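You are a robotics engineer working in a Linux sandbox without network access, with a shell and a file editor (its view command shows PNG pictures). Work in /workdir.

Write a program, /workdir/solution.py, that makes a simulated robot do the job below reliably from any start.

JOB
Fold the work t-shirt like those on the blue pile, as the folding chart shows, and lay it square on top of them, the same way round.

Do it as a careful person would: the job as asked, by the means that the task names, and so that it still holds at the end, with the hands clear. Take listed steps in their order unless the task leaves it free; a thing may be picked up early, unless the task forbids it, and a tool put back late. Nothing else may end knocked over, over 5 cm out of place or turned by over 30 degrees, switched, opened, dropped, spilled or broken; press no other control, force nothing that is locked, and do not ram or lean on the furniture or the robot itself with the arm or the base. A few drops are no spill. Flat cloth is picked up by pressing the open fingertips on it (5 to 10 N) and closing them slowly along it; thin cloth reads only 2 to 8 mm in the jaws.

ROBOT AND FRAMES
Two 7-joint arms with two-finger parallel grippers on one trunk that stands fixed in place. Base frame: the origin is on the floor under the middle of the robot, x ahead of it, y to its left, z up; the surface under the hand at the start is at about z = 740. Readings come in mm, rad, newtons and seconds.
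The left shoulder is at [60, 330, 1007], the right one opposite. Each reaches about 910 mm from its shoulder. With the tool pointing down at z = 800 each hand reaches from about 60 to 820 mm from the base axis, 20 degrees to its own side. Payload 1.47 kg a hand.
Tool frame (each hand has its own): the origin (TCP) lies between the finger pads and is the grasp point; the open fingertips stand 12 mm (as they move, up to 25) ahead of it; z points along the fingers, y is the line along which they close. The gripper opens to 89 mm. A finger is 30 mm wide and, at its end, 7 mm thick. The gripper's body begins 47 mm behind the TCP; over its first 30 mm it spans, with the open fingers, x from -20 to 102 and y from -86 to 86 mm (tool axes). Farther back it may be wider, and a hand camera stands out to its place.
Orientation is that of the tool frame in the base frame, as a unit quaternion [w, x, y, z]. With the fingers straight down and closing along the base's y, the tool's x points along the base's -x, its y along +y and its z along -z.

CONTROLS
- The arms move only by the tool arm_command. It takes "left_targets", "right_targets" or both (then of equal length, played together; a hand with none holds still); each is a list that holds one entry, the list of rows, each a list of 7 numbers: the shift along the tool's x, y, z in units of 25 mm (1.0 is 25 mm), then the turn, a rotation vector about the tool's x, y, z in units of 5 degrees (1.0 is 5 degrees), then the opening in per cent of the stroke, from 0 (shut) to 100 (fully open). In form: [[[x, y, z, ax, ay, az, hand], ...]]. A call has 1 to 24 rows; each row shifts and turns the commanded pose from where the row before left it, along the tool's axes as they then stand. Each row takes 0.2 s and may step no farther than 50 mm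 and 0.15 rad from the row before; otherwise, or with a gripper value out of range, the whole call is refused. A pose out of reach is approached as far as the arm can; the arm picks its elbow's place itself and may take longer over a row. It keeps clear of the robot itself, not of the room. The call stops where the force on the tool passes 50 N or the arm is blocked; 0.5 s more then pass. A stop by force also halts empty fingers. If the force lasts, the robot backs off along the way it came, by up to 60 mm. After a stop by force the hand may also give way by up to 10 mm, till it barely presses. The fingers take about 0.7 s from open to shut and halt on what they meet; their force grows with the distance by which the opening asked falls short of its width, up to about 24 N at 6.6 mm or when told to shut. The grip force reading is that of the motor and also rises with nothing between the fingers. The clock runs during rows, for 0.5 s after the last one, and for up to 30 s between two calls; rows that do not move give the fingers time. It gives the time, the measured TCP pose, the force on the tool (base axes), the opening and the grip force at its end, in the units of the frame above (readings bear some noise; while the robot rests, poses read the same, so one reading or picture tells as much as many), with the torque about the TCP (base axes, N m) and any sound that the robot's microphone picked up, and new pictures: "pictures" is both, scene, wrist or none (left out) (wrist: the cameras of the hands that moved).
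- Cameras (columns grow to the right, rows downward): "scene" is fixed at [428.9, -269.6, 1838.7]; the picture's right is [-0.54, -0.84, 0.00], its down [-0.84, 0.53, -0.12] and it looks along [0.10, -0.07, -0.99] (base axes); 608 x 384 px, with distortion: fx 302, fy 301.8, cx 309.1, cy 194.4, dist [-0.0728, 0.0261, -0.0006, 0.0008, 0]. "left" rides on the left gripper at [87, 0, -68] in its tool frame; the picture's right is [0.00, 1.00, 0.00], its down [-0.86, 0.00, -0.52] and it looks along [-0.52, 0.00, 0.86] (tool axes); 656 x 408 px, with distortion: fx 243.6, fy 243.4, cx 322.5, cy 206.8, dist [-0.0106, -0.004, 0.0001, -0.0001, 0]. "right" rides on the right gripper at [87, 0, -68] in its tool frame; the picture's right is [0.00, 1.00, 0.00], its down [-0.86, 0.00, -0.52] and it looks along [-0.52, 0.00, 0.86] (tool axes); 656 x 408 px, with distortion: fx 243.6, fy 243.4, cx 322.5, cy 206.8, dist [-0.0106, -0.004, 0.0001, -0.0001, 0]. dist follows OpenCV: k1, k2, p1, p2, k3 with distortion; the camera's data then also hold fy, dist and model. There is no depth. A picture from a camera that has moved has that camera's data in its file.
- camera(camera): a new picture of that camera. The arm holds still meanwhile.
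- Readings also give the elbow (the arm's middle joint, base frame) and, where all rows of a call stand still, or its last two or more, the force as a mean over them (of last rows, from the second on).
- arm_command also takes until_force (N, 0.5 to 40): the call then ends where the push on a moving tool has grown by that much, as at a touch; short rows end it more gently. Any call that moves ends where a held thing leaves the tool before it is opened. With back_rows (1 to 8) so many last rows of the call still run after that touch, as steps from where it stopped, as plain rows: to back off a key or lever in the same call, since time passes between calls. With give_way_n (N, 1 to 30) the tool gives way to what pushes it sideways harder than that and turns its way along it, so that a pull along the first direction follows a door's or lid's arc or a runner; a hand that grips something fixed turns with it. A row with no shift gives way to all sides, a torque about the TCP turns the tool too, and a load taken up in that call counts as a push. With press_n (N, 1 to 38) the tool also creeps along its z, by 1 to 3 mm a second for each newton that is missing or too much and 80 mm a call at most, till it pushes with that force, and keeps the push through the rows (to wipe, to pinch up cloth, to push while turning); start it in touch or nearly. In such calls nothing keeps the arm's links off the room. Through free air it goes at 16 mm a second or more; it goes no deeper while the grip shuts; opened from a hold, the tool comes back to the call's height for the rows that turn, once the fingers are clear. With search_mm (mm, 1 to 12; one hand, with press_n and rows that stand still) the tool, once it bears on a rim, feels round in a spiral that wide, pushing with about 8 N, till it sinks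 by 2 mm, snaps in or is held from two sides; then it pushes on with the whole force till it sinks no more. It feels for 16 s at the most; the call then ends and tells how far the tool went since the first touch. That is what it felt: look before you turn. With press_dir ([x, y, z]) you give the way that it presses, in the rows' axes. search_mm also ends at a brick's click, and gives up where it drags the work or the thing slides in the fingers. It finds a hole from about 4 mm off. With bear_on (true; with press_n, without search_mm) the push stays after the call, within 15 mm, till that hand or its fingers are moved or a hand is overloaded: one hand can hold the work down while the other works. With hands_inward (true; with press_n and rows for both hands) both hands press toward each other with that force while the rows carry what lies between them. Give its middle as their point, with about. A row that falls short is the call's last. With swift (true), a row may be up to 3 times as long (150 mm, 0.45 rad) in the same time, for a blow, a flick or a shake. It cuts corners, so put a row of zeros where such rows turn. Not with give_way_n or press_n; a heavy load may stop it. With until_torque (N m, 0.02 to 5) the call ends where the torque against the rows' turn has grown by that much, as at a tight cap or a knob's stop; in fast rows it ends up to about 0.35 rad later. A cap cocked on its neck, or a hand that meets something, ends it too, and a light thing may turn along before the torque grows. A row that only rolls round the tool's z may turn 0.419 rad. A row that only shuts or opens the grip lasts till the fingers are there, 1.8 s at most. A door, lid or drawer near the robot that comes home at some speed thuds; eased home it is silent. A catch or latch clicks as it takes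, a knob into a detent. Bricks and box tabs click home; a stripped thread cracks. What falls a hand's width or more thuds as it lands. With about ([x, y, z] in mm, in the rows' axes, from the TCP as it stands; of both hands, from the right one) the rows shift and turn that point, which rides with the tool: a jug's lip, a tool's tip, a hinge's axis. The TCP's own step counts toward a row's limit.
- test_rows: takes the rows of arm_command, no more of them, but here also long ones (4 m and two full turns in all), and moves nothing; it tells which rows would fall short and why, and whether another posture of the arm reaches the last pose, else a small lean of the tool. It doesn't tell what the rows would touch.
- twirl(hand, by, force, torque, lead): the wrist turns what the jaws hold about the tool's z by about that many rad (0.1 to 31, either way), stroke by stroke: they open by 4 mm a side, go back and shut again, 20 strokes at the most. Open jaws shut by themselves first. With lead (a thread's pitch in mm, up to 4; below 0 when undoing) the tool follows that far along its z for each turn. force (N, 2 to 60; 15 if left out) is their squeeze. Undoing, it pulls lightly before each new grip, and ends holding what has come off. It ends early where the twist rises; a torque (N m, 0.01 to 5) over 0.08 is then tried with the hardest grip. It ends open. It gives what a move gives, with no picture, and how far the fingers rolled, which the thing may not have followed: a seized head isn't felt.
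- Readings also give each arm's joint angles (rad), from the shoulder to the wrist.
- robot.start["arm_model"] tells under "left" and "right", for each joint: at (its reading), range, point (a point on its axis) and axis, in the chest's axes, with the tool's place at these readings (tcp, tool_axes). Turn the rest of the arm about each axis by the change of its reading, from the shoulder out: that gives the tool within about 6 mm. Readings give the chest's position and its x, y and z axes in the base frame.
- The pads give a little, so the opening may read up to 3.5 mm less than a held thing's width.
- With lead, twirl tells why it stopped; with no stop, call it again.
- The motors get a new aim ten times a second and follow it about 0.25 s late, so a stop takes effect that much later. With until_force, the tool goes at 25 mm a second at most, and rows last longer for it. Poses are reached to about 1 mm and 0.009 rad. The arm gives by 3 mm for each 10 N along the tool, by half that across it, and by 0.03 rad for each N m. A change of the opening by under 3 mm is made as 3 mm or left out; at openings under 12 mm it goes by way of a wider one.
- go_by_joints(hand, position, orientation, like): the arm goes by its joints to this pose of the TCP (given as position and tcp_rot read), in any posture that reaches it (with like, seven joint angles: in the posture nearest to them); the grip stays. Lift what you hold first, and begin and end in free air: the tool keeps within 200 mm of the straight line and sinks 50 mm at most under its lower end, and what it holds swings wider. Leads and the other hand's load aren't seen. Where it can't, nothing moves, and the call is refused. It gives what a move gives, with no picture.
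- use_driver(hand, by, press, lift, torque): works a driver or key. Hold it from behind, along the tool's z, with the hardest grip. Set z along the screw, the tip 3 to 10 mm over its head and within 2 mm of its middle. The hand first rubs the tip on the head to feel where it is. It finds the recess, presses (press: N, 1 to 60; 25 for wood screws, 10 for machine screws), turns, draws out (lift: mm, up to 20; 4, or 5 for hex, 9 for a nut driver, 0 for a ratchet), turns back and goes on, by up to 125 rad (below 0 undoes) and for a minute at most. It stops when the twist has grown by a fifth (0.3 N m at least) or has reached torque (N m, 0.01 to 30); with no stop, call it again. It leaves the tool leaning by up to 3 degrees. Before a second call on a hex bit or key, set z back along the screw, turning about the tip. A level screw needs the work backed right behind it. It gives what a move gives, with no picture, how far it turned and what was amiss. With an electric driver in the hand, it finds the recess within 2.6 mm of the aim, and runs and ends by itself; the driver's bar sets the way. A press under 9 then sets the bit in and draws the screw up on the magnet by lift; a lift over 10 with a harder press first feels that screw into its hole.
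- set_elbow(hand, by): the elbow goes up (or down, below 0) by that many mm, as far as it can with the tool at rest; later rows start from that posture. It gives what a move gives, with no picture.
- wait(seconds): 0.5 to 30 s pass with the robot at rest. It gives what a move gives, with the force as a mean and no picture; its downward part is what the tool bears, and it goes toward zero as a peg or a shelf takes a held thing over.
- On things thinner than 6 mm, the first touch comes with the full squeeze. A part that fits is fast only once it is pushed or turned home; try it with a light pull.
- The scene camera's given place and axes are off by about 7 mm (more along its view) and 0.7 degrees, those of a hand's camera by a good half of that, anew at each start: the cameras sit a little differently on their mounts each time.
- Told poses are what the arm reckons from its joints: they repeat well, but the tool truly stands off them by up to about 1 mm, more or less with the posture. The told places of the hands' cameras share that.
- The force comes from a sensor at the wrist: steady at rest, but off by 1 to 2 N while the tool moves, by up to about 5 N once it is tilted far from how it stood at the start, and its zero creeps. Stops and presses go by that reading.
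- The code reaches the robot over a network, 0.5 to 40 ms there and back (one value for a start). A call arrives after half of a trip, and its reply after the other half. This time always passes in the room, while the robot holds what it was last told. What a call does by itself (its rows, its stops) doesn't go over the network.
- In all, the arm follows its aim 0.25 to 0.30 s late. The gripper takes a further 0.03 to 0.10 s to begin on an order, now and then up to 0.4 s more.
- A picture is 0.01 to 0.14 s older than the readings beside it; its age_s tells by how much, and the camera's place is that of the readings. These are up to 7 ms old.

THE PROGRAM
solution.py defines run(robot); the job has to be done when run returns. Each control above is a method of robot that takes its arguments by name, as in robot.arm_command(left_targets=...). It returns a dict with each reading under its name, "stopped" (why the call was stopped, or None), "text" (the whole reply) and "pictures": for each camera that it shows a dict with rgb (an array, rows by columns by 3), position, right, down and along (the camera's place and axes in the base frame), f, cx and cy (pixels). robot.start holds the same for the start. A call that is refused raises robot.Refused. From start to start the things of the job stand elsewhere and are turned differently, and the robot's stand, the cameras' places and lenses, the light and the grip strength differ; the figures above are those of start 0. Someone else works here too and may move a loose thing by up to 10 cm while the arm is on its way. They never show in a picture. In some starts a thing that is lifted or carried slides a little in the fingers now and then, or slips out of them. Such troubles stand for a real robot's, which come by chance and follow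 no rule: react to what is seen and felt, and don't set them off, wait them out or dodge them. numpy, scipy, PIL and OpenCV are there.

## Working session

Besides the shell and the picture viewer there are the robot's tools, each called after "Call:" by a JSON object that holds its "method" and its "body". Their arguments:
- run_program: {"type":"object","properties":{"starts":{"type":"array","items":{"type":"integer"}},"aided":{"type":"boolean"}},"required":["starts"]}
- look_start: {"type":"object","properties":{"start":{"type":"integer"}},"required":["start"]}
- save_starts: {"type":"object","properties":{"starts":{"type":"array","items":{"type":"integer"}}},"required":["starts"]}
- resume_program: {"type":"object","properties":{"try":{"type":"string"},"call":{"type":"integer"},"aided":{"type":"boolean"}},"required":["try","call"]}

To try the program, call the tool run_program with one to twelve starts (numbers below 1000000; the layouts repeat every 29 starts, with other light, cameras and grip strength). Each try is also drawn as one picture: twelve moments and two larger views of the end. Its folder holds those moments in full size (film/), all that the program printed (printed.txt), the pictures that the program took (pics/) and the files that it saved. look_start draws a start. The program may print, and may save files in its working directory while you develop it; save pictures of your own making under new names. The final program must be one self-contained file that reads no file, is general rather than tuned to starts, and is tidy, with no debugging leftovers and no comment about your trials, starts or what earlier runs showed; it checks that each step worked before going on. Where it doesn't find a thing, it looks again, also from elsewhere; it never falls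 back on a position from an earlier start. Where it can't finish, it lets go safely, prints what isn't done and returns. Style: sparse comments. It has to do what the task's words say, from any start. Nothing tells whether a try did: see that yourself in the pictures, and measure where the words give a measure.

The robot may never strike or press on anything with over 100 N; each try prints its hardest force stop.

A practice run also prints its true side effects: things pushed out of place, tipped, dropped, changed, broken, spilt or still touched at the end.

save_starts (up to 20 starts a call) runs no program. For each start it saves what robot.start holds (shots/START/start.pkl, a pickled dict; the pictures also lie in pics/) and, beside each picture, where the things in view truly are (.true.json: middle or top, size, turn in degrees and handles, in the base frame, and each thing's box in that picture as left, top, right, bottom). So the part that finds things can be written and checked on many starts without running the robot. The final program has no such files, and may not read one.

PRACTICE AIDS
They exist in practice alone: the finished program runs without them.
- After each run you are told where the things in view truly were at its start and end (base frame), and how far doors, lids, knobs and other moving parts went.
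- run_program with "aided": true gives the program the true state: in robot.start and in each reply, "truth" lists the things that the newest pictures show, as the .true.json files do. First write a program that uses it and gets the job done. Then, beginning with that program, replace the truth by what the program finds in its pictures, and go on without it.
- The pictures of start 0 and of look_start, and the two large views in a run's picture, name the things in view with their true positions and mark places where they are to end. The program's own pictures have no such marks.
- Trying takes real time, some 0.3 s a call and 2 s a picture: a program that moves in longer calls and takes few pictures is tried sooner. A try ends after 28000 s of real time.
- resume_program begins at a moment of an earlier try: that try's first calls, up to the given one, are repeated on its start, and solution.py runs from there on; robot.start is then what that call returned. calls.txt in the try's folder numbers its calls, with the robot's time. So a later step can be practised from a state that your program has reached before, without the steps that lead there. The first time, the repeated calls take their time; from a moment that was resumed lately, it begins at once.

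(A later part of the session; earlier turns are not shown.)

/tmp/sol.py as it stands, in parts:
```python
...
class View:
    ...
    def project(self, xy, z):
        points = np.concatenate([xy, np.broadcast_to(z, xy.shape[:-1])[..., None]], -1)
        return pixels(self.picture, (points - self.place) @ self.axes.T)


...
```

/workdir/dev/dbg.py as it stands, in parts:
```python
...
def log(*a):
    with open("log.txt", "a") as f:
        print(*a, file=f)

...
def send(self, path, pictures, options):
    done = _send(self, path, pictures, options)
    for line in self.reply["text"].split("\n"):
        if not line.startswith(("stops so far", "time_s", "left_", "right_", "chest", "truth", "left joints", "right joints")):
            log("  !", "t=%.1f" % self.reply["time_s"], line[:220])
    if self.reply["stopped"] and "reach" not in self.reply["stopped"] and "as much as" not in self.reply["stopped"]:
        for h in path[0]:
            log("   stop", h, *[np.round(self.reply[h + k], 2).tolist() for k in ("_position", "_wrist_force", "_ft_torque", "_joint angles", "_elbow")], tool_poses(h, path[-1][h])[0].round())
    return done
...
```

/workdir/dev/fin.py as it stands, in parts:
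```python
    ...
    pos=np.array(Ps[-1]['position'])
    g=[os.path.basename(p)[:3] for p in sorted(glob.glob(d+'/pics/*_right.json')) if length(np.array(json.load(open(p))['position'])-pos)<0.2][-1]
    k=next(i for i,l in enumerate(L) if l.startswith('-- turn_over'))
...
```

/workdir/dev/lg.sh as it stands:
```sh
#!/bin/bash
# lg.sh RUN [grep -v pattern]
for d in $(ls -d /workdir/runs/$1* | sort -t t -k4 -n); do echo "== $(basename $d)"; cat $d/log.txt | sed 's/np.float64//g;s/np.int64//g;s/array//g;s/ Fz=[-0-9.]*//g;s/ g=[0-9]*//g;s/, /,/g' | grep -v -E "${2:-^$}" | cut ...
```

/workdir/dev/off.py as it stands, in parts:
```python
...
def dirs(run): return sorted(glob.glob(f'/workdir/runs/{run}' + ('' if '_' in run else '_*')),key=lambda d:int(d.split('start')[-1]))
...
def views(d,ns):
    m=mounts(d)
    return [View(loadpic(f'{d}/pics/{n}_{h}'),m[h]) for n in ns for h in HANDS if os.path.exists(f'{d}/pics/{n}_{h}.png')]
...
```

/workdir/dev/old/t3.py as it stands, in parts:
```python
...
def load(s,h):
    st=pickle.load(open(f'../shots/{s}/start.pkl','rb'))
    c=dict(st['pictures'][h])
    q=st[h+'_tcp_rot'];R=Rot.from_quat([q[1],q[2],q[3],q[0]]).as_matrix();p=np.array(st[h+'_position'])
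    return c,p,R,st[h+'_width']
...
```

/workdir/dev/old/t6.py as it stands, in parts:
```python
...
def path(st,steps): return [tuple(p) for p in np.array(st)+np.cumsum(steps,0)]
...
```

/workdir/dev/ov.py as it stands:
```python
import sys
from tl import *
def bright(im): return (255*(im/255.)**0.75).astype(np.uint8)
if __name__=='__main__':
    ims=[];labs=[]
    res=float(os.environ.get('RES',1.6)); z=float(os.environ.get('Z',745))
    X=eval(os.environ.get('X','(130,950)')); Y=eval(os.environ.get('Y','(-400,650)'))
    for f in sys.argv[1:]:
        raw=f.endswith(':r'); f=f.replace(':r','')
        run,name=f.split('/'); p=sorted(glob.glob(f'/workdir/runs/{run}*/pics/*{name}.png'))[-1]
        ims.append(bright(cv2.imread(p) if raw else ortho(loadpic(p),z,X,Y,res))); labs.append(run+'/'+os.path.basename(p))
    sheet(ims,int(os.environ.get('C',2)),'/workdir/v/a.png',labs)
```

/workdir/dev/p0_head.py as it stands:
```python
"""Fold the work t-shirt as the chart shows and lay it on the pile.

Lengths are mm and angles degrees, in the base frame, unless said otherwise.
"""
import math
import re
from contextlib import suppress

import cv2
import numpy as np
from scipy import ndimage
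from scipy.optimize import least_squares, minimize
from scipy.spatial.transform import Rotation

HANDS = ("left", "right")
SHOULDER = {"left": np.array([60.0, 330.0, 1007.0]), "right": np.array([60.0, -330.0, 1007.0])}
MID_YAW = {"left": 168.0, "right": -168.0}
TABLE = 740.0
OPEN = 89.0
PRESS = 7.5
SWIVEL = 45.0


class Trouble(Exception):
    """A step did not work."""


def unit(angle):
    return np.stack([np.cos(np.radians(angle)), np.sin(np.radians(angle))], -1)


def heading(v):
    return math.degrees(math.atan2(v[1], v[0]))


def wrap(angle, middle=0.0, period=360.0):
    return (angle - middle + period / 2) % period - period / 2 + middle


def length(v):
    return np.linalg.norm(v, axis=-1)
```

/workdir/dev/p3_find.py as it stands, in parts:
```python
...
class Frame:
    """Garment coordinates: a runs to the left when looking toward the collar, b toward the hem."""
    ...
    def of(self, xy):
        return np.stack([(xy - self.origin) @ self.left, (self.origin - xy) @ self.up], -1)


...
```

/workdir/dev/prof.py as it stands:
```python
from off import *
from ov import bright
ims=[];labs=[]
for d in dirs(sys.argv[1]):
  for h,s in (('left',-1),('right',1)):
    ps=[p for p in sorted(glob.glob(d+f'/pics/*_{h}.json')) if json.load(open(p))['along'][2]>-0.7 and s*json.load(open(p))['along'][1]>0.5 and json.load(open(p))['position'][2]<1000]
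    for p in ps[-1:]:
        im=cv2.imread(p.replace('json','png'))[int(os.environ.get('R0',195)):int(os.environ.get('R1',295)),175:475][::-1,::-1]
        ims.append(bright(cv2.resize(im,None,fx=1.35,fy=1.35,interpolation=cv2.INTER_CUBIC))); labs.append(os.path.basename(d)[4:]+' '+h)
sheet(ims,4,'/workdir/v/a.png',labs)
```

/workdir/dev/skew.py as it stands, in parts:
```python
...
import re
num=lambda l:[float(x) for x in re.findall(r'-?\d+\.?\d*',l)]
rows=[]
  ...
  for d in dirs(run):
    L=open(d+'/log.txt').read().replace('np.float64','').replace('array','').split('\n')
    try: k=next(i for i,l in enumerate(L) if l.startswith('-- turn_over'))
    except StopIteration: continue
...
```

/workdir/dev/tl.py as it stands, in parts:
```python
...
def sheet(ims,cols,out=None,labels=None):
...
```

```bash
cd /workdir/dev; python3 prof.py 048; cp ../v/a.png ../v/prof.png; python3 flat.py 048; cp ../v/a.png ../v/flat.png; python3 fin.py 048 end; grep -l "LET GO" ../runs/048_*/log.txt; grep  "^  !" ../runs/048_*/log.txt | cut -c9-160
```

```text
048_start1165 035 0.7 ['-128 73', '128 76'] hem [655, 666, 668, 666, 660] sides [[-237, -235, -237], [223, 227, 227]]
048_start1166 048 0.88 ['-128 74', '128 76', '-128 41', '128 50'] hem [653, 666, 668, 661, 647] sides [[-238, -237, -234], [241, 238, 226]]
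048_start1167 045 0.68 ['-128 71', '128 71', '-128 32'] hem [648, 662, 663, 664, 650] sides [[-236, -235, -230], [233, 235, 226]]
048_start1168 045 0.79 ['-128 66', '128 73', '-128 22'] hem [665, 674, 673, 665, 659] sides [[-236, -235, -230], [232, 234, 236]]
048_start1169 046 0.76 ['-128 80', '128 81', '-128 44'] hem [648, 661, 662, 656, 644] sides [[-237, -233, -217], [232, 235, 231]]
048_start1170 046 0.69 ['-128 70', '128 71', '-128 36'] hem [646, 660, 666, 663, 655] sides [[-234, -235, -234], [239, 239, 237]]
048_start1171 049 0.87 ['-128 81', '128 80', '-128 26', '128 67'] hem [666, 672, 679, 677, 663] sides [[-232, -235, -233], [226, 226, 226]]
048_start1172 045 0.9 ['-128 65', '128 57', '-128 23'] hem [668, 672, 676, 681, 672] sides [[-234, -238, -232], [235, 232, 234]]
048_start1173 044 0.73 ['-128 72', '128 78', '-128 36'] hem [661, 669, 661, 656, 652] sides [[-238, -235, -232], [236, 239, 243]]
048_start1174 045 0.75 ['-128 79', '128 82', '-128 35'] hem [637, 656, 661, 659, 651] sides [[-235, -235, -230], [222, 226, 231]]
048_start1175 045 0.78 ['-128 74', '128 66', '-128 26'] hem [658, 661, 665, 662, 649] sides [[-238, -236, -233], [232, 234, 228]]
048_start1176 045 0.79 ['-128 69', '128 67', '-128 30'] hem [663, 675, 674, 672, 655] sides [[-236, -234, -231], [229, 235, 237]]
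048_start1165 {'SNAG': 1.6} corners [[-127, 357, 20], [-159, 26, -1], [112, 13, 14], [131, 334, 17]] neck [-29.   8.] top 39.0
048_start1166 {'SNAG': 1.6} corners [[-162, 40, 12], [140, 30, 10], [127, 350, 27], [-127, 365, 19]] neck [-6. 16.] top 38.0
048_start1167 {'SNAG': 1.6} corners [[-141, 355, 18], [-147, 29, 21], [152, 47, -9], [128, 365, 15]] neck [ 5. 11.] top 37.0
048_start1168 {'SNAG': 1.6} corners [[-150, 37, 29], [133, 26, 12], [125, 356, 13], [-134, 354, 17]] neck [-32.  17.] top 38.0
048_start1169 {'SNAG': 2.2} corners [[-140, 23, 11], [144, 11, 6], [135, 347, 16], [-135, 345, 15]] neck [ 9. -2.] top 37.0
048_start1170 {'SNAG': 1.6} corners [[-154, 38, -11], [127, 23, 11], [112, 362, 18], [-131, 362, 17]] neck [-13.  14.] top 41.0
048_start1171 {'SNAG': 1.6} corners [[-165, 36, -3], [142, 21, -5], [122, 357, 3], [-130, 361, 17]] neck [-14.  -0.] top 35.0
048_start1172 {'SNAG': 1.6} corners [[-133, 348, 17], [-141, 5, 6], [133, 16, -5], [116, 358, 9]] neck [-8. -4.] top 37.0
048_start1173 {'SNAG': 2.2} corners [[-136, 16, 20], [129, 16, 6], [130, 353, 11], [-145, 343, 14]] neck [-1.  3.] top 35.0
048_start1174 {'SNAG': 1.6} corners [[-132, 8, -12], [149, 18, 3], [129, 345, 20], [-134, 334, 11]] neck [-3. -6.] top 41.0
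048_start1175 {'SNAG': 1.6} corners [[-139, 14, 14], [148, 25, 9], [131, 347, 22], [-143, 344, 9]] neck [-5. -5.] top 36.0
048_start1176 {'SNAG': 2.2} corners [[-142, 15, 5], [132, 13, 6], [122, 347, 13], [-134, 352, 11]] neck [1. 0.] top 39.0
048_start1166/log.txt:  ! t=73.6 stopped in row 5 (left hand): the force on the tool changed by as much as was asked; the commanded pose now lies on the
048_start1166/log.txt:  ! t=99.8 stopped in row 3 (left hand): the force on the tool changed by as much as was asked; the commanded pose now lies on the
048_start1168/log.txt:  ! t=98.1 stopped in row 5 (left hand): the force on the tool changed by as much as was asked; the commanded pose now lies on the
048_start1169/log.txt:  ! t=190.2 right hand out of reach, approached as far as the arm can: row 3 (row 3: the arm would meet the other arm; short by 18
048_start1169/log.txt:  ! t=191.0 right hand out of reach, approached as far as the arm can: row 1 (row 1: the arm would meet the other arm; short by 15
048_start1170/log.txt:  ! t=79.0 stopped in row 9 (left hand): the force on the tool changed by as much as was asked; the commanded pose now lies on the
048_start1171/log.txt:  ! t=74.1 stopped in row 3 (left hand): the force on the tool changed by as much as was asked; the commanded pose now lies on the
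048_start1171/log.txt:  ! t=93.6 stopped in row 6 (left hand): the force on the tool changed by as much as was asked; the commanded pose now lies on the
048_start1172/log.txt:  ! t=92.1 stopped in row 5 (left hand): the force on the tool changed by as much as was asked; the commanded pose now lies on the
048_start1172/log.txt:  ! t=186.7 right hand out of reach, approached as far as the arm can: row 3 (row 3: the arm would meet the other arm; short by 31
048_start1172/log.txt:  ! t=187.5 right hand out of reach, approached as far as the arm can: row 1 (row 1: the arm would meet the other arm; short by 31
048_start1173/log.txt:  ! t=191.8 right hand out of reach, approached as far as the arm can: row 3 (row 3: the arm would meet the other arm; short by 20
048_start1173/log.txt:  ! t=193.3 right hand out of reach, approached as far as the arm can: row 1 (row 1: the arm would meet the other arm; short by 19
048_start1174/log.txt:  ! t=102.8 stopped in row 7 (left hand): the force on the tool changed by as much as was asked; the commanded pose now lies on th
```

View /workdir/v/a.png

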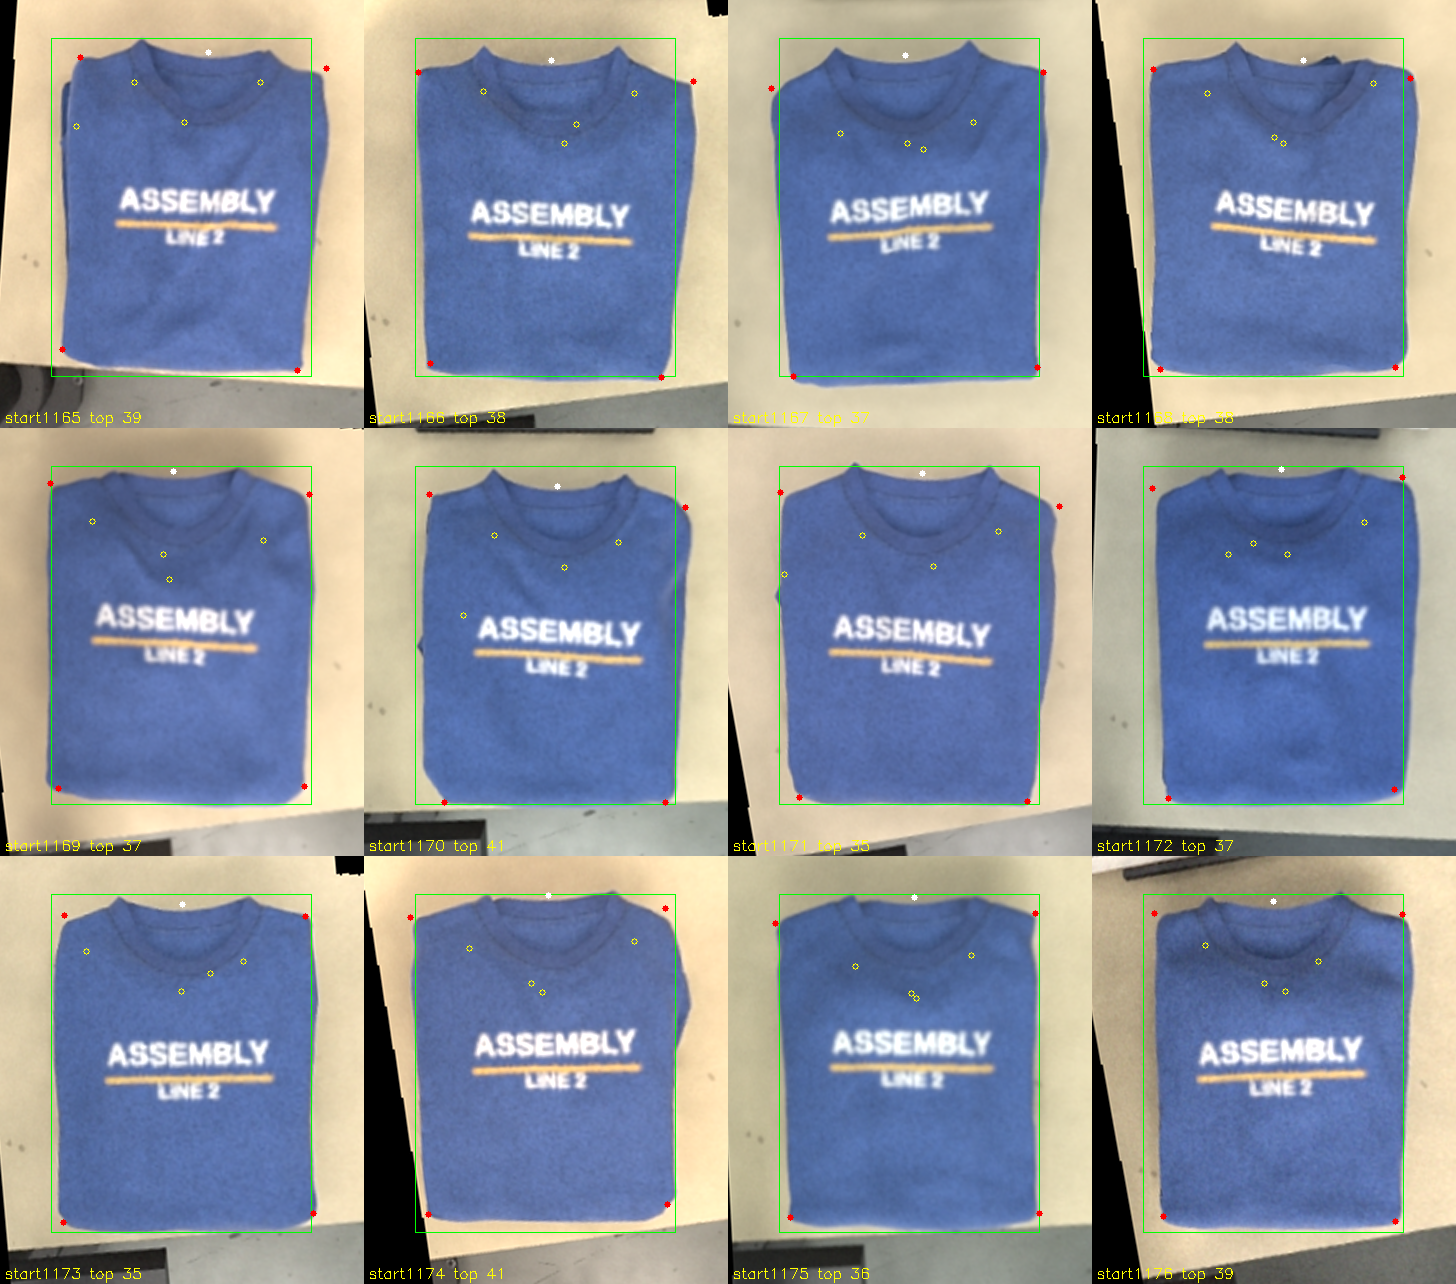

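View /workdir/v/prof.png

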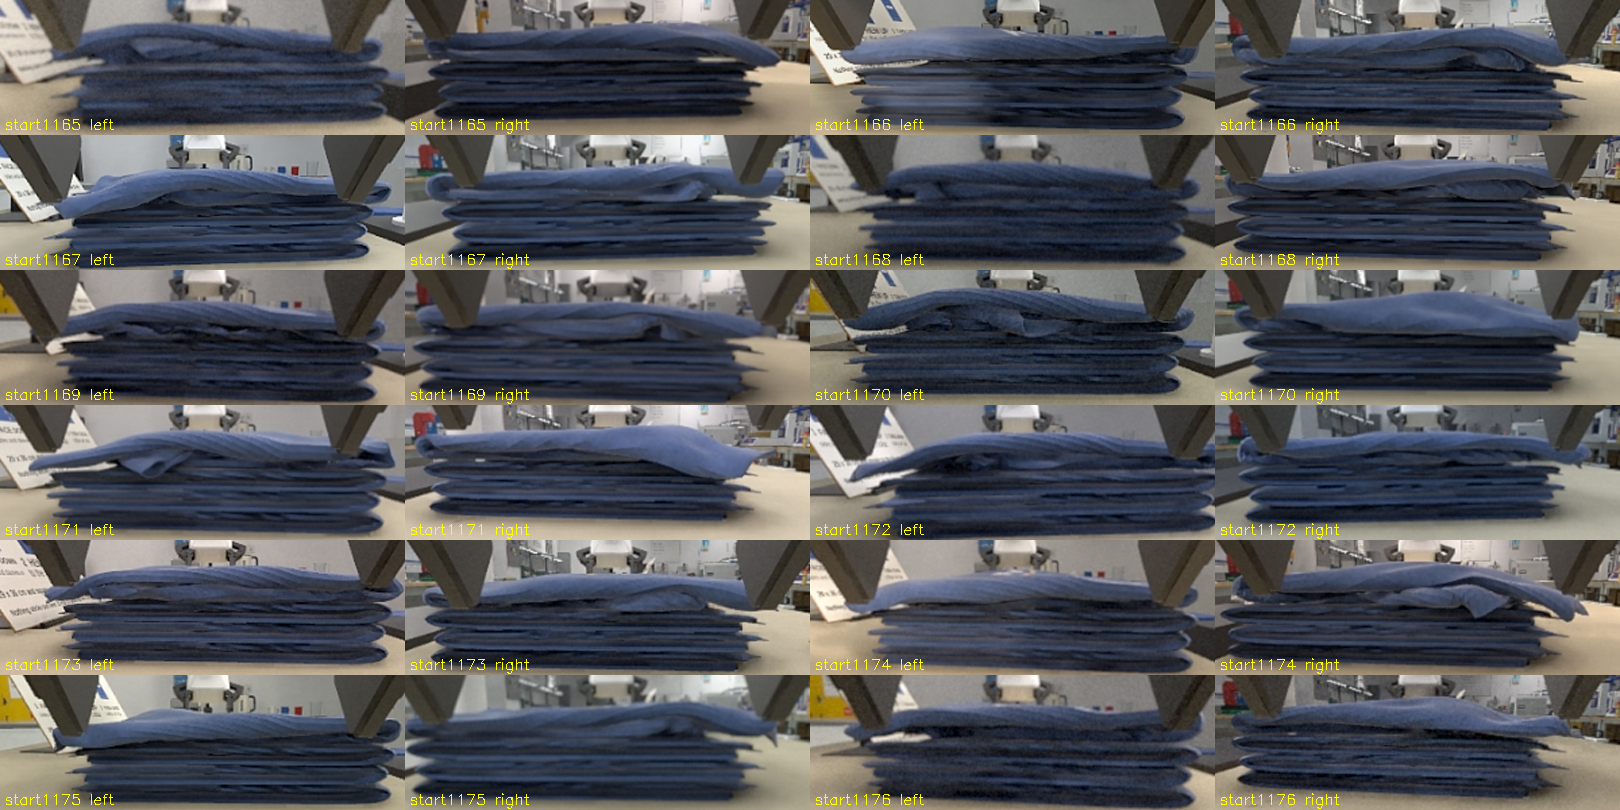

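```bash
cd /workdir/dev; cat > hm.py <<'E'
from off import *
import re
# hm.py RUN: height map of the packet on the pile from the stereo pair
ims=[];labs=[]
for d in dirs(sys.argv[1]):
    L=open(d+'/log.txt').read().replace('np.float64','').replace('array','').split('\n')
    S=[np.array(json.loads(l[5:])) for l in L if l.startswith('   S')][:2]
    if len(S)<2: continue
    gs=[[os.path.basename(p)[:3] for p in sorted(glob.glob(d+'/pics/*_right.json')) if length(np.array(json.load(open(p))['position'])-pos)<0.2][-1] for pos in S]
    V=[views(d,[g])[-1] for g in gs]
    k=next(i for i,l in enumerate(L) if l.startswith('-- turn_over'))
    v=[float(x) for x in re.findall(r'-?\d+\.?\d*',[l for l in L[:k] if l.startswith('pile')][-1])]
    P=Frame(np.array(v[:2])+178*unit(v[2]),v[2])
    t=[json.loads(l[5:]) for l in L if l.startswith('   T')][0]
    res=1.25
    a,b=np.meshgrid(np.arange(200,-200,-res),np.arange(-50,420,res))
    xy=P.origin+a[...,None]*P.left-b[...,None]*P.up
    zs=np.arange(790,856,1.0); sc=[]
    gr=[np.log(v.rgb.sum(2)+20).astype(np.float32) for v in V]
    gr=[cv2.GaussianBlur(g,(0,0),0.8)-cv2.GaussianBlur(g,(0,0),5) for g in gr]
    for z in zs:
        w=[cv2.remap(g,v.project(xy,z).astype(np.float32),None,cv2.INTER_LINEAR) for g,v in zip(gr,V)]
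        w=[x/np.sqrt(cv2.GaussianBlur(x*x,(0,0),3)+1e-5) for x in w]
        sc.append(cv2.GaussianBlur(w[0]*w[1],(0,0),7))
    sc=np.array(sc); H=zs[sc.argmax(0)]-799; q=sc.max(0)
    H=cv2.medianBlur(H.astype(np.float32),5)
    inside=(abs(a)<122)&(b>35)&(b<340)
    good=inside&(q>0.25)
    pc=np.percentile(H[good],[5,25,50,90,98,99.8])
    print(os.path.basename(d),'good %.2f'%(good.sum()/inside.sum()),'q %.2f'%np.median(q[inside]),pc,'true top',t['shirt']['top_z']-799,'bump',pc[-1]-pc[2])
    im=cv2.applyColorMap(np.clip((H-10)*255/35,0,255).astype(np.uint8),cv2.COLORMAP_TURBO); im[q<0.25]=0
    px=lambda a,b:(int((200-a)/res),int((b+50)/res))
    cv2.rectangle(im,px(143,-8),px(-143,364),(255,255,255),1)
    ims.append(im);labs.append(os.path.basename(d)[4:]+' top %d'%(t['shirt']['top_z']-799))
sheet(ims,4,'/workdir/v/a.png',labs)
E
python3 hm.py 048
```

```text
048_start1165 good 0.99 q 0.60 [12. 20. 23. 33. 45. 56.] true top 39.0 bump 33.0
048_start1166 good 0.99 q 0.57 [ 9. 20. 24. 33. 37. 56.] true top 38.0 bump 32.0
048_start1167 good 1.00 q 0.67 [ 5. 17. 24. 33. 51. 56.] true top 37.0 bump 32.0
048_start1168 good 1.00 q 0.63 [ 8. 17. 21. 33. 37. 56.] true top 38.0 bump 35.0
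048_start1169 good 1.00 q 0.67 [ 8. 19. 24. 33. 37. 48.] true top 37.0 bump 24.0
048_start1170 good 1.00 q 0.64 [ 8. 18. 25. 38. 42. 56.] true top 41.0 bump 31.0
048_start1171 good 1.00 q 0.66 [ 9. 16. 24. 32. 33. 34.] true top 35.0 bump 10.0
048_start1172 good 1.00 q 0.60 [10. 20. 24. 32. 52. 56.] true top 37.0 bump 32.0
048_start1173 good 1.00 q 0.61 [15. 22. 27. 34. 51. 56.] true top 35.0 bump 29.0
048_start1174 good 0.99 q 0.62 [15. 22. 26. 36. 39. 56.] true top 41.0 bump 30.0
048_start1175 good 1.00 q 0.62 [14. 20. 24. 31. 54. 56.] true top 36.0 bump 32.0
048_start1176 good 0.93 q 0.43 [11. 21. 26. 36. 54. 56.] true top 39.0 bump 30.0
```

View /workdir/v/a.png

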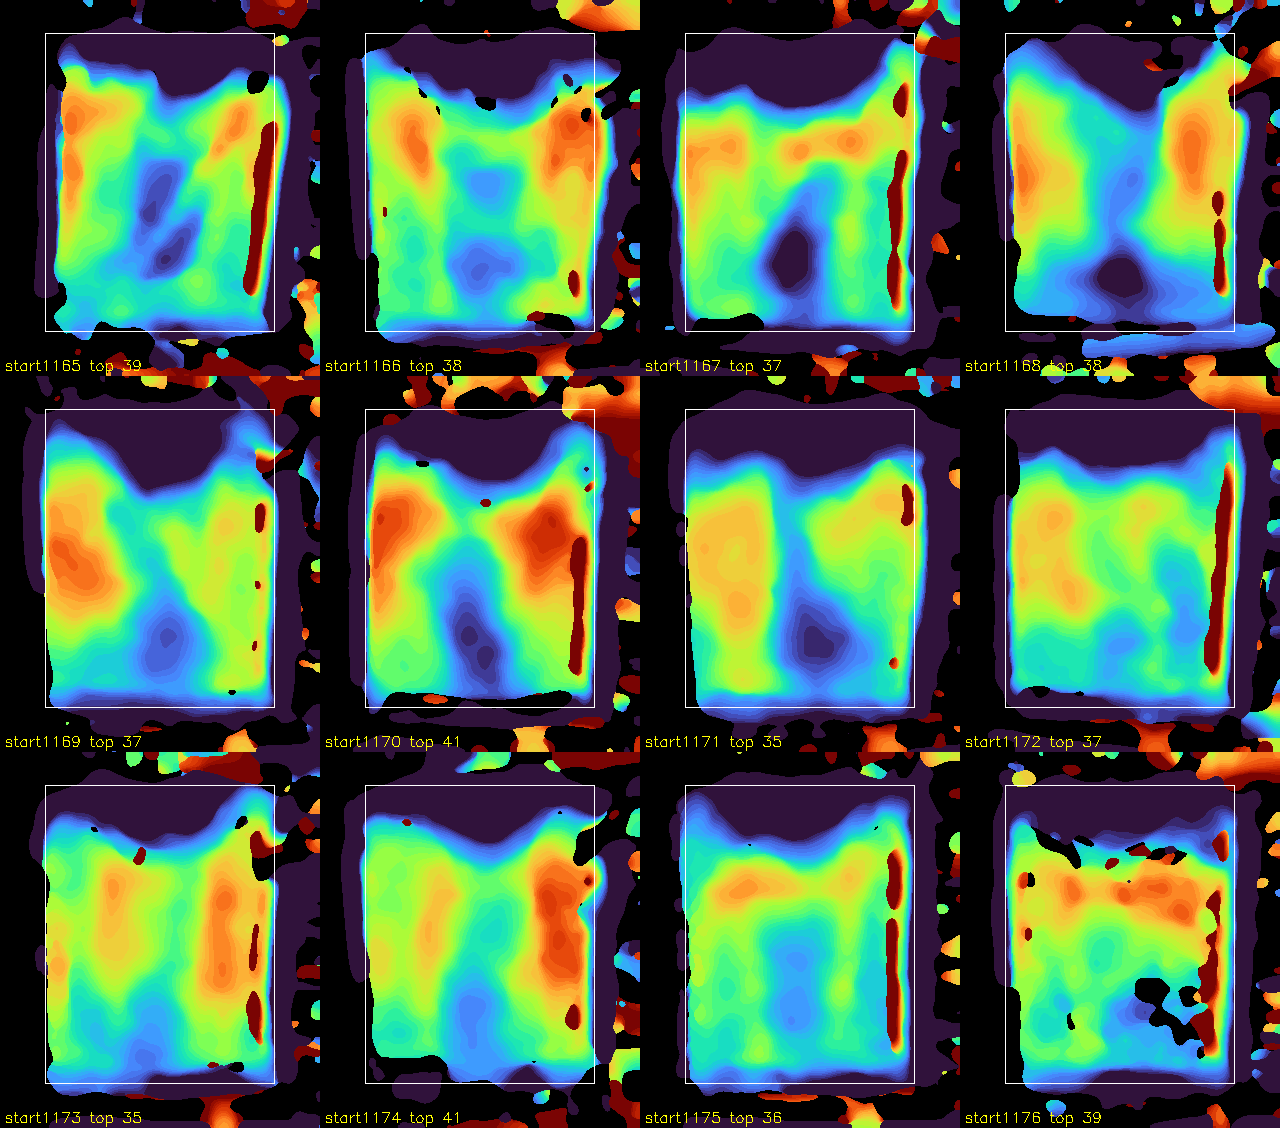

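```bash
cd /workdir/dev; cat > tab.py <<'E'
from off import *
import re,ast
for run in sys.argv[1:]:
  for d in dirs(run):
    L=open(d+'/log.txt').read().replace('np.float64','').replace('array','').split('\n')
    C=[l for l in L if l.startswith('centre')]
    T=[json.loads(l[5:]) for l in L if l.startswith('   T')]
    if len(C)<3 or not T: continue
    def parse(l):
        m=re.match(r'centre \[\s*(\S+)\s+(\S+)\s*\] (\S+) (\[\[.*\]\]) (\[.*\])',l); return Frame((float(m[1]),float(m[2])),float(m[3])),np.array(ast.literal_eval(m[4])),ast.literal_eval(m[5])
    F0,w0,e0=parse(C[0]); F2,w2,e2=parse(C[-1])
    k=next(i for i,l in enumerate(L) if l.startswith('-- turn_over')); k0=next(i for i,l in enumerate(L) if l.startswith('-- fold_hem'))
    def neck(l): return np.array(ast.literal_eval(re.findall(r'\[[-\d, ]+\]',l)[-1]))[:2]
    g0=[l for l in L[k0:] if l.startswith('grip')][0]; g2=[l for l in L[k:] if l.startswith('grip')]
    v=[float(x) for x in re.findall(r'-?\d+\.?\d*',[l for l in L[:k] if l.startswith('pile')][-1])]
    P=Frame(np.array(v[:2])+178*unit(v[2]),v[2]); t=T[0]['shirt']
    c=P.of(np.array(t['corners'])[:,:2]); c=c[np.argsort(c[:,1])]; sh=np.sort(c[:2,0])[::-1]; fo=np.sort(c[2:,0])[::-1]
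    print(os.path.basename(d)[9:],'table w',(w0[:,0]-w0[:,1]),'neck %3d'%F0.of(neck(g0))[0],'| packet',w2.ravel(),'end',e2,'neck %3d'%F2.of(neck(g2[0]))[0],'| hang %3d'%-P.of(neck(g2[-1]))[0],'| pile (near+) neck %3d'%-P.of(np.array(t['neck'][:2]))[0],'sh',-sh[::-1].round(),'w %d'%(sh[0]-sh[1]))
E
python3 tab.py 044 048
```

```text
1153 table w [285 282 264 238 211] neck -47 | packet [ 134 -140  146 -140  136 -137] end [362, 360, 351] neck -49 | hang -26 | pile (near+) neck -37 sh [ 142. -141.] w 283
1154 table w [266 261 259 246 239] neck   0 | packet [ 132 -133  132 -130  133 -134] end [369, 372, 367] neck  -1 | hang   2 | pile (near+) neck  -5 sh [ 133. -127.] w 260
1155 table w [279 280 270 244 222] neck   0 | packet [ 140 -138  137 -139  141 -138] end [356, 366, 357] neck  -5 | hang -21 | pile (near+) neck -26 sh [ 118. -154.] w 271
1156 table w [264 272 246 241 238] neck   4 | packet [ 131 -131  135 -138  136 -136] end [368, 374, 365] neck   2 | hang   6 | pile (near+) neck   0 sh [ 133. -150.] w 283
1157 table w [271 279 270 244 234] neck  -1 | packet [ 134 -136  139 -136  145 -143] end [356, 359, 350] neck   1 | hang   0 | pile (near+) neck  -7 sh [ 147. -152.] w 298
1158 table w [267 276 277 261 239] neck  15 | packet [ 132 -127  131 -140  140 -140] end [366, 377, 367] neck  14 | hang  11 | pile (near+) neck   0 sh [ 143. -139.] w 282
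1159 table w [268 274 264 240 226] neck  -5 | packet [ 135 -135  138 -136  139 -141] end [348, 353, 347] neck   1 | hang   1 | pile (near+) neck  -2 sh [ 158. -159.] w 317
1160 table w [260 269 279 268 240] neck   4 | packet [ 124 -132  134 -130  140 -142] end [366, 376, 369] neck   3 | hang  -4 | pile (near+) neck   9 sh [ 139. -134.] w 272
1161 table w [253 249 253 231 227] neck   7 | packet [ 123 -124  129 -130  128 -131] end [351, 355, 352] neck  -6 | hang  -8 | pile (near+) neck  -5 sh [ 142. -135.] w 276
1162 table w [274 272 269 250 236] neck   5 | packet [ 135 -134  133 -136  138 -138] end [353, 364, 355] neck   5 | hang   2 | pile (near+) neck   5 sh [ 145. -141.] w 286
1163 table w [256 262 258 246 232] neck   3 | packet [ 123 -127  129 -125  129 -133] end [362, 369, 364] neck   3 | hang   7 | pile (near+) neck  -5 sh [ 135. -147.] w 281
1164 table w [279 275 271 250 238] neck   6 | packet [ 135 -138  136 -137  129 -138] end [348, 359, 352] neck   8 | hang   4 | pile (near+) neck  22 sh [ 164. -119.] w 283
1165 table w [275 272 264 251 226] neck  12 | packet [ 136 -136  136 -131  136 -138] end [344, 355, 356] neck  16 | hang  22 | pile (near+) neck  27 sh [ 159. -112.] w 270
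1166 table w [268 268 256 238 230] neck  -7 | packet [ 130 -135  137 -135  132 -136] end [360, 364, 358] neck  -5 | hang -10 | pile (near+) neck   3 sh [ 160. -143.] w 303
1167 table w [262 276 271 251 237] neck  14 | packet [ 131 -128  131 -136  141 -138] end [366, 373, 372] neck   4 | hang   2 | pile (near+) neck  -6 sh [ 146. -152.] w 297
1168 table w [266 270 268 249 232] neck   1 | packet [ 132 -136  135 -136  140 -141] end [361, 362, 353] neck   4 | hang  21 | pile (near+) neck  32 sh [ 149. -133.] w 281
1169 table w [265 273 273 253 239] neck   1 | packet [ 132 -131  134 -137  140 -144] end [354, 364, 353] neck   0 | hang  -9 | pile (near+) neck  -8 sh [ 140. -145.] w 284
1170 table w [277 288 279 268 234] neck  18 | packet [ 138 -136  134 -140  140 -140] end [355, 368, 358] neck  12 | hang  -2 | pile (near+) neck   9 sh [ 151. -132.] w 282
1171 table w [273 276 268 242 228] neck   1 | packet [ 138 -133  138 -142  141 -138] end [354, 366, 364] neck   6 | hang   6 | pile (near+) neck  15 sh [ 159. -141.] w 299
1172 table w [268 265 261 245 239] neck  -2 | packet [ 132 -136  131 -133  131 -132] end [377, 382, 372] neck  -2 | hang  11 | pile (near+) neck   4 sh [ 137. -138.] w 274
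1173 table w [266 270 268 246 239] neck   0 | packet [ 130 -136  139 -134  140 -140] end [360, 372, 360] neck  -1 | hang   4 | pile (near+) neck  -1 sh [ 134. -131.] w 265
1174 table w [271 269 270 256 233] neck   9 | packet [ 134 -136  136 -134  136 -138] end [350, 360, 351] neck  11 | hang   2 | pile (near+) neck   3 sh [ 131. -150.] w 280
1175 table w [269 270 264 238 236] neck   0 | packet [ 134 -131  134 -135  138 -137] end [367, 372, 364] neck   3 | hang  12 | pile (near+) neck   2 sh [ 135. -151.] w 286
1176 table w [262 267 259 242 235] neck  -6 | packet [ 130 -131  133 -131  132 -133] end [369, 374, 368] neck -10 | hang -15 | pile (near+) neck  -7 sh [ 136. -137.] w 273
```

```bash
cd /workdir/dev; cat > pl.py <<'E'
from off import *
import re,ast
for run in sys.argv[1:]:
  for d in dirs(run):
    L=open(d+'/log.txt').read().replace('np.float64','').replace('array','').split('\n')
    T=[ast.literal_eval(l[8:l.index(' extent')]) for l in L if l.startswith('   true')]
    T=[max(t,key=lambda p:p[0][2]) for t in T if t]
    if len(T)<4: continue
    s=[f"({c[0]},{c[1]}) {y+90:.0f}" for c,y in T]
    s=[x for i,x in enumerate(s) if i==0 or x!=s[i-1]]
    print(os.path.basename(d),' > '.join(s),' d',np.array(T[-1][0][:2])-T[0][0][:2])
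E
python3 pl.py 039 040 044 048
```

```text
039_start1128 (422,-459) 2 > (458,-222) 3 > (440,-448) 2  d [18 11]
039_start1130 (438,-655) 9 > (454,-238) 10 > (453,-238) 10 > (442,-639) 10  d [ 4 16]
039_start1131 (526,-617) 4 > (497,-211) 4 > (520,-617) 2  d [-6  0]
039_start1132 (427,-587) 0 > (458,-216) 1 > (424,-583) -1  d [-3  4]
039_start1133 (449,-570) 11 > (453,-232) 13 > (472,-559) 11  d [23 11]
039_start1134 (560,-534) 6 > (512,-209) 7 > (564,-532) 5  d [4 2]
039_start1135 (426,-569) -2 > (458,-230) -1 > (433,-565) -2  d [7 4]
039_start1136 (526,-477) 4 > (502,-211) 5 > (501,-211) 5 > (521,-473) 3  d [-5  4]
039_start1137 (446,-517) -7 > (467,-211) -5 > (465,-211) -6 > (441,-513) -8  d [-5  4]
039_start1138 (469,-556) 5 > (460,-223) 6 > (466,-553) 3  d [-3  3]
039_start1139 (520,-564) -5 > (479,-221) -5 > (508,-558) -6  d [-12   6]
039_start1140 (460,-512) -6 > (469,-235) -5 > (460,-508) -7  d [0 4]
040_start1141 (414,-558) -2 > (453,-230) 0 > (423,-551) -2  d [9 7]
040_start1143 (457,-532) 3 > (461,-224) 5 > (465,-524) 3  d [8 8]
040_start1144 (417,-509) -4 > (457,-231) -2 > (419,-501) -4  d [2 8]
040_start1145 (542,-546) -7 > (515,-223) -7 > (523,-542) -8  d [-19   4]
040_start1146 (422,-544) -3 > (457,-246) -2 > (428,-538) -3  d [6 6]
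040_start1147 (453,-574) -9 > (472,-231) -8 > (468,-574) -10  d [15  0]
040_start1148 (479,-540) -13 > (480,-224) -14 > (472,-537) -14  d [-7  3]
040_start1149 (479,-612) -5 > (476,-218) -5 > (469,-608) -7  d [-10   4]
040_start1151 (435,-609) 2 > (459,-225) 2 > (438,-604) 0  d [3 5]
044_start1153 (448,-668) -6 > (470,-233) -5 > (469,-233) -5 > (452,-668) -7  d [4 0]
044_start1154 (441,-514) -10 > (471,-216) -9 > (470,-216) -9 > (436,-513) -11  d [-5  1]
044_start1155 (453,-651) -6 > (469,-204) -5 > (448,-651) -7  d [-5  0]
044_start1156 (449,-582) -2 > (458,-182) 0 > (453,-581) -3  d [4 1]
044_start1157 (422,-459) 2 > (454,-222) 4 > (440,-450) 2  d [18  9]
044_start1158 (474,-619) -4 > (473,-203) -4 > (470,-616) -6  d [-4  3]
044_start1159 (438,-655) 9 > (452,-234) 10 > (454,-653) 9  d [16  2]
044_start1160 (526,-617) 4 > (499,-203) 4 > (498,-203) 4 > (518,-617) 2  d [-8  0]
044_start1161 (427,-587) 0 > (462,-171) 1 > (461,-171) 1 > (433,-582) -2  d [6 5]
044_start1162 (449,-570) 11 > (455,-232) 13 > (460,-559) 11  d [11 11]
044_start1163 (560,-534) 6 > (510,-205) 7 > (576,-531) 5  d [16  3]
044_start1164 (426,-569) -2 > (460,-237) -1 > (459,-237) -1 > (428,-563) -4  d [2 6]
048_start1165 (526,-477) 4 > (500,-222) 5 > (515,-474) 4  d [-11   3]
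048_start1166 (446,-517) -7 > (468,-223) -6 > (449,-512) -7  d [3 5]
048_start1167 (469,-556) 5 > (462,-224) 5 > (486,-551) 3  d [17  5]
048_start1168 (520,-564) -5 > (481,-208) -5 > (511,-559) -6  d [-9  5]
048_start1169 (460,-512) -6 > (470,-218) -5 > (446,-505) -7  d [-14   7]
048_start1170 (414,-558) -2 > (451,-231) 0 > (420,-557) -2  d [6 1]
048_start1171 (489,-524) -5 > (477,-202) -5 > (454,-518) -10  d [-35   6]
048_start1172 (457,-532) 3 > (460,-228) 5 > (451,-535) 2  d [-6 -3]
048_start1173 (417,-509) -4 > (457,-230) -2 > (420,-508) -5  d [3 1]
048_start1174 (542,-546) -7 > (508,-220) -7 > (530,-544) -8  d [-12   2]
048_start1175 (422,-544) -3 > (459,-223) -2 > (419,-539) -3  d [-3  5]
048_start1176 (453,-574) -9 > (473,-219) -8 > (441,-571) -10  d [-12   3]
```

```bash
cd /workdir/dev; cat ../runs/041_start1142/log.txt | cut -c1-220 | head -20; cat ../runs/041_start1142/calls.txt | head -20; W=220 ./lg.sh 040_start1142 | head -12; grep -l "left the tool" ../runs/*/log.txt; grep -h "^swivel after" ../runs/048_*/log.txt | sed 's/[^0-9 ]//g' | tr ' ' '\n' | grep . | awk '{h[int($1/15)*15]++} END{for(k in h) print k,h[k]}' | sort -n
```

```text
1 1.4 s arm_command
2 5.0 s go_by_joints
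3 10.4 s go_by_joints
4 11.8 s arm_command
5 14.6 s arm_command
6 18.6 s arm_command
7 20.9 s arm_command
8 22.3 s arm_command
9 23.2 s arm_command
10 25.4 s arm_command
11 28.6 s arm_command
12 30.1 s wait
13 30.1 s camera
14 30.1 s camera
15 30.1 s camera
== 040_start1142
variant    {'HEM_FOLD': 110}
-- spread t=0
pile (([ 487.,-528.]),(-5.1)) 0.89
pinch [([387.0,242.0],0),([655.0,-124.0],0)]
grip     t=25 real=98 l w=3.3 miss=5.5 | r w=4.4 miss=5.9 [[621,57,766],[356,80,790],[674,-242,746],[281,260,742]] [616,126,744] 796.0
  ! t=28.6 stopped in row 12 (right hand): the held thing left the tool; the commanded pose is now the measured one
   stop left [525.4,273.8,1165.3] [0.0,-0.1,-1.0] [0.01,-0.01,0.03] [0.36,0.03,-0.25,1.44,0.01,1.68,1.66] [119.9,320.9,1298.9] [[ 668.   80. 1384.]]
   stop right [513.7,-173.7,1165.3] [0.3,-0.2,-0.6] [0.04,0.06,0.0] [-0.48,0.11,0.88,1.38,-0.08,1.69,-1.15] [136.0,-324.0,1295.1] [[ 290. -157. 1393.]]
LET GO                   ^^^^^^^^^^^^^^^^^^^^^^^^^^^^^^^^^^^^^^^^^^^^^^^^^^^^^^^^^^^^^^^^^^^^^^^^^^^^^^^^^^^^^^^^^^^^^^^^
                   {"rows": 6})
                   ^^^^^^^^^^^^
../runs/023_start0/log.txt
../runs/023_start3/log.txt
../runs/028_start0/log.txt
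../runs/036_start1111/log.txt
../runs/036_start1113/log.txt
../runs/036_start1114/log.txt
../runs/036_start1119/log.txt
../runs/040_start1142/log.txt
0 175
15 86
30 39
45 12
60 11
75 2
90 7
120 2cat: ../runs/041_start1142/log.txt: No such file or directory
```

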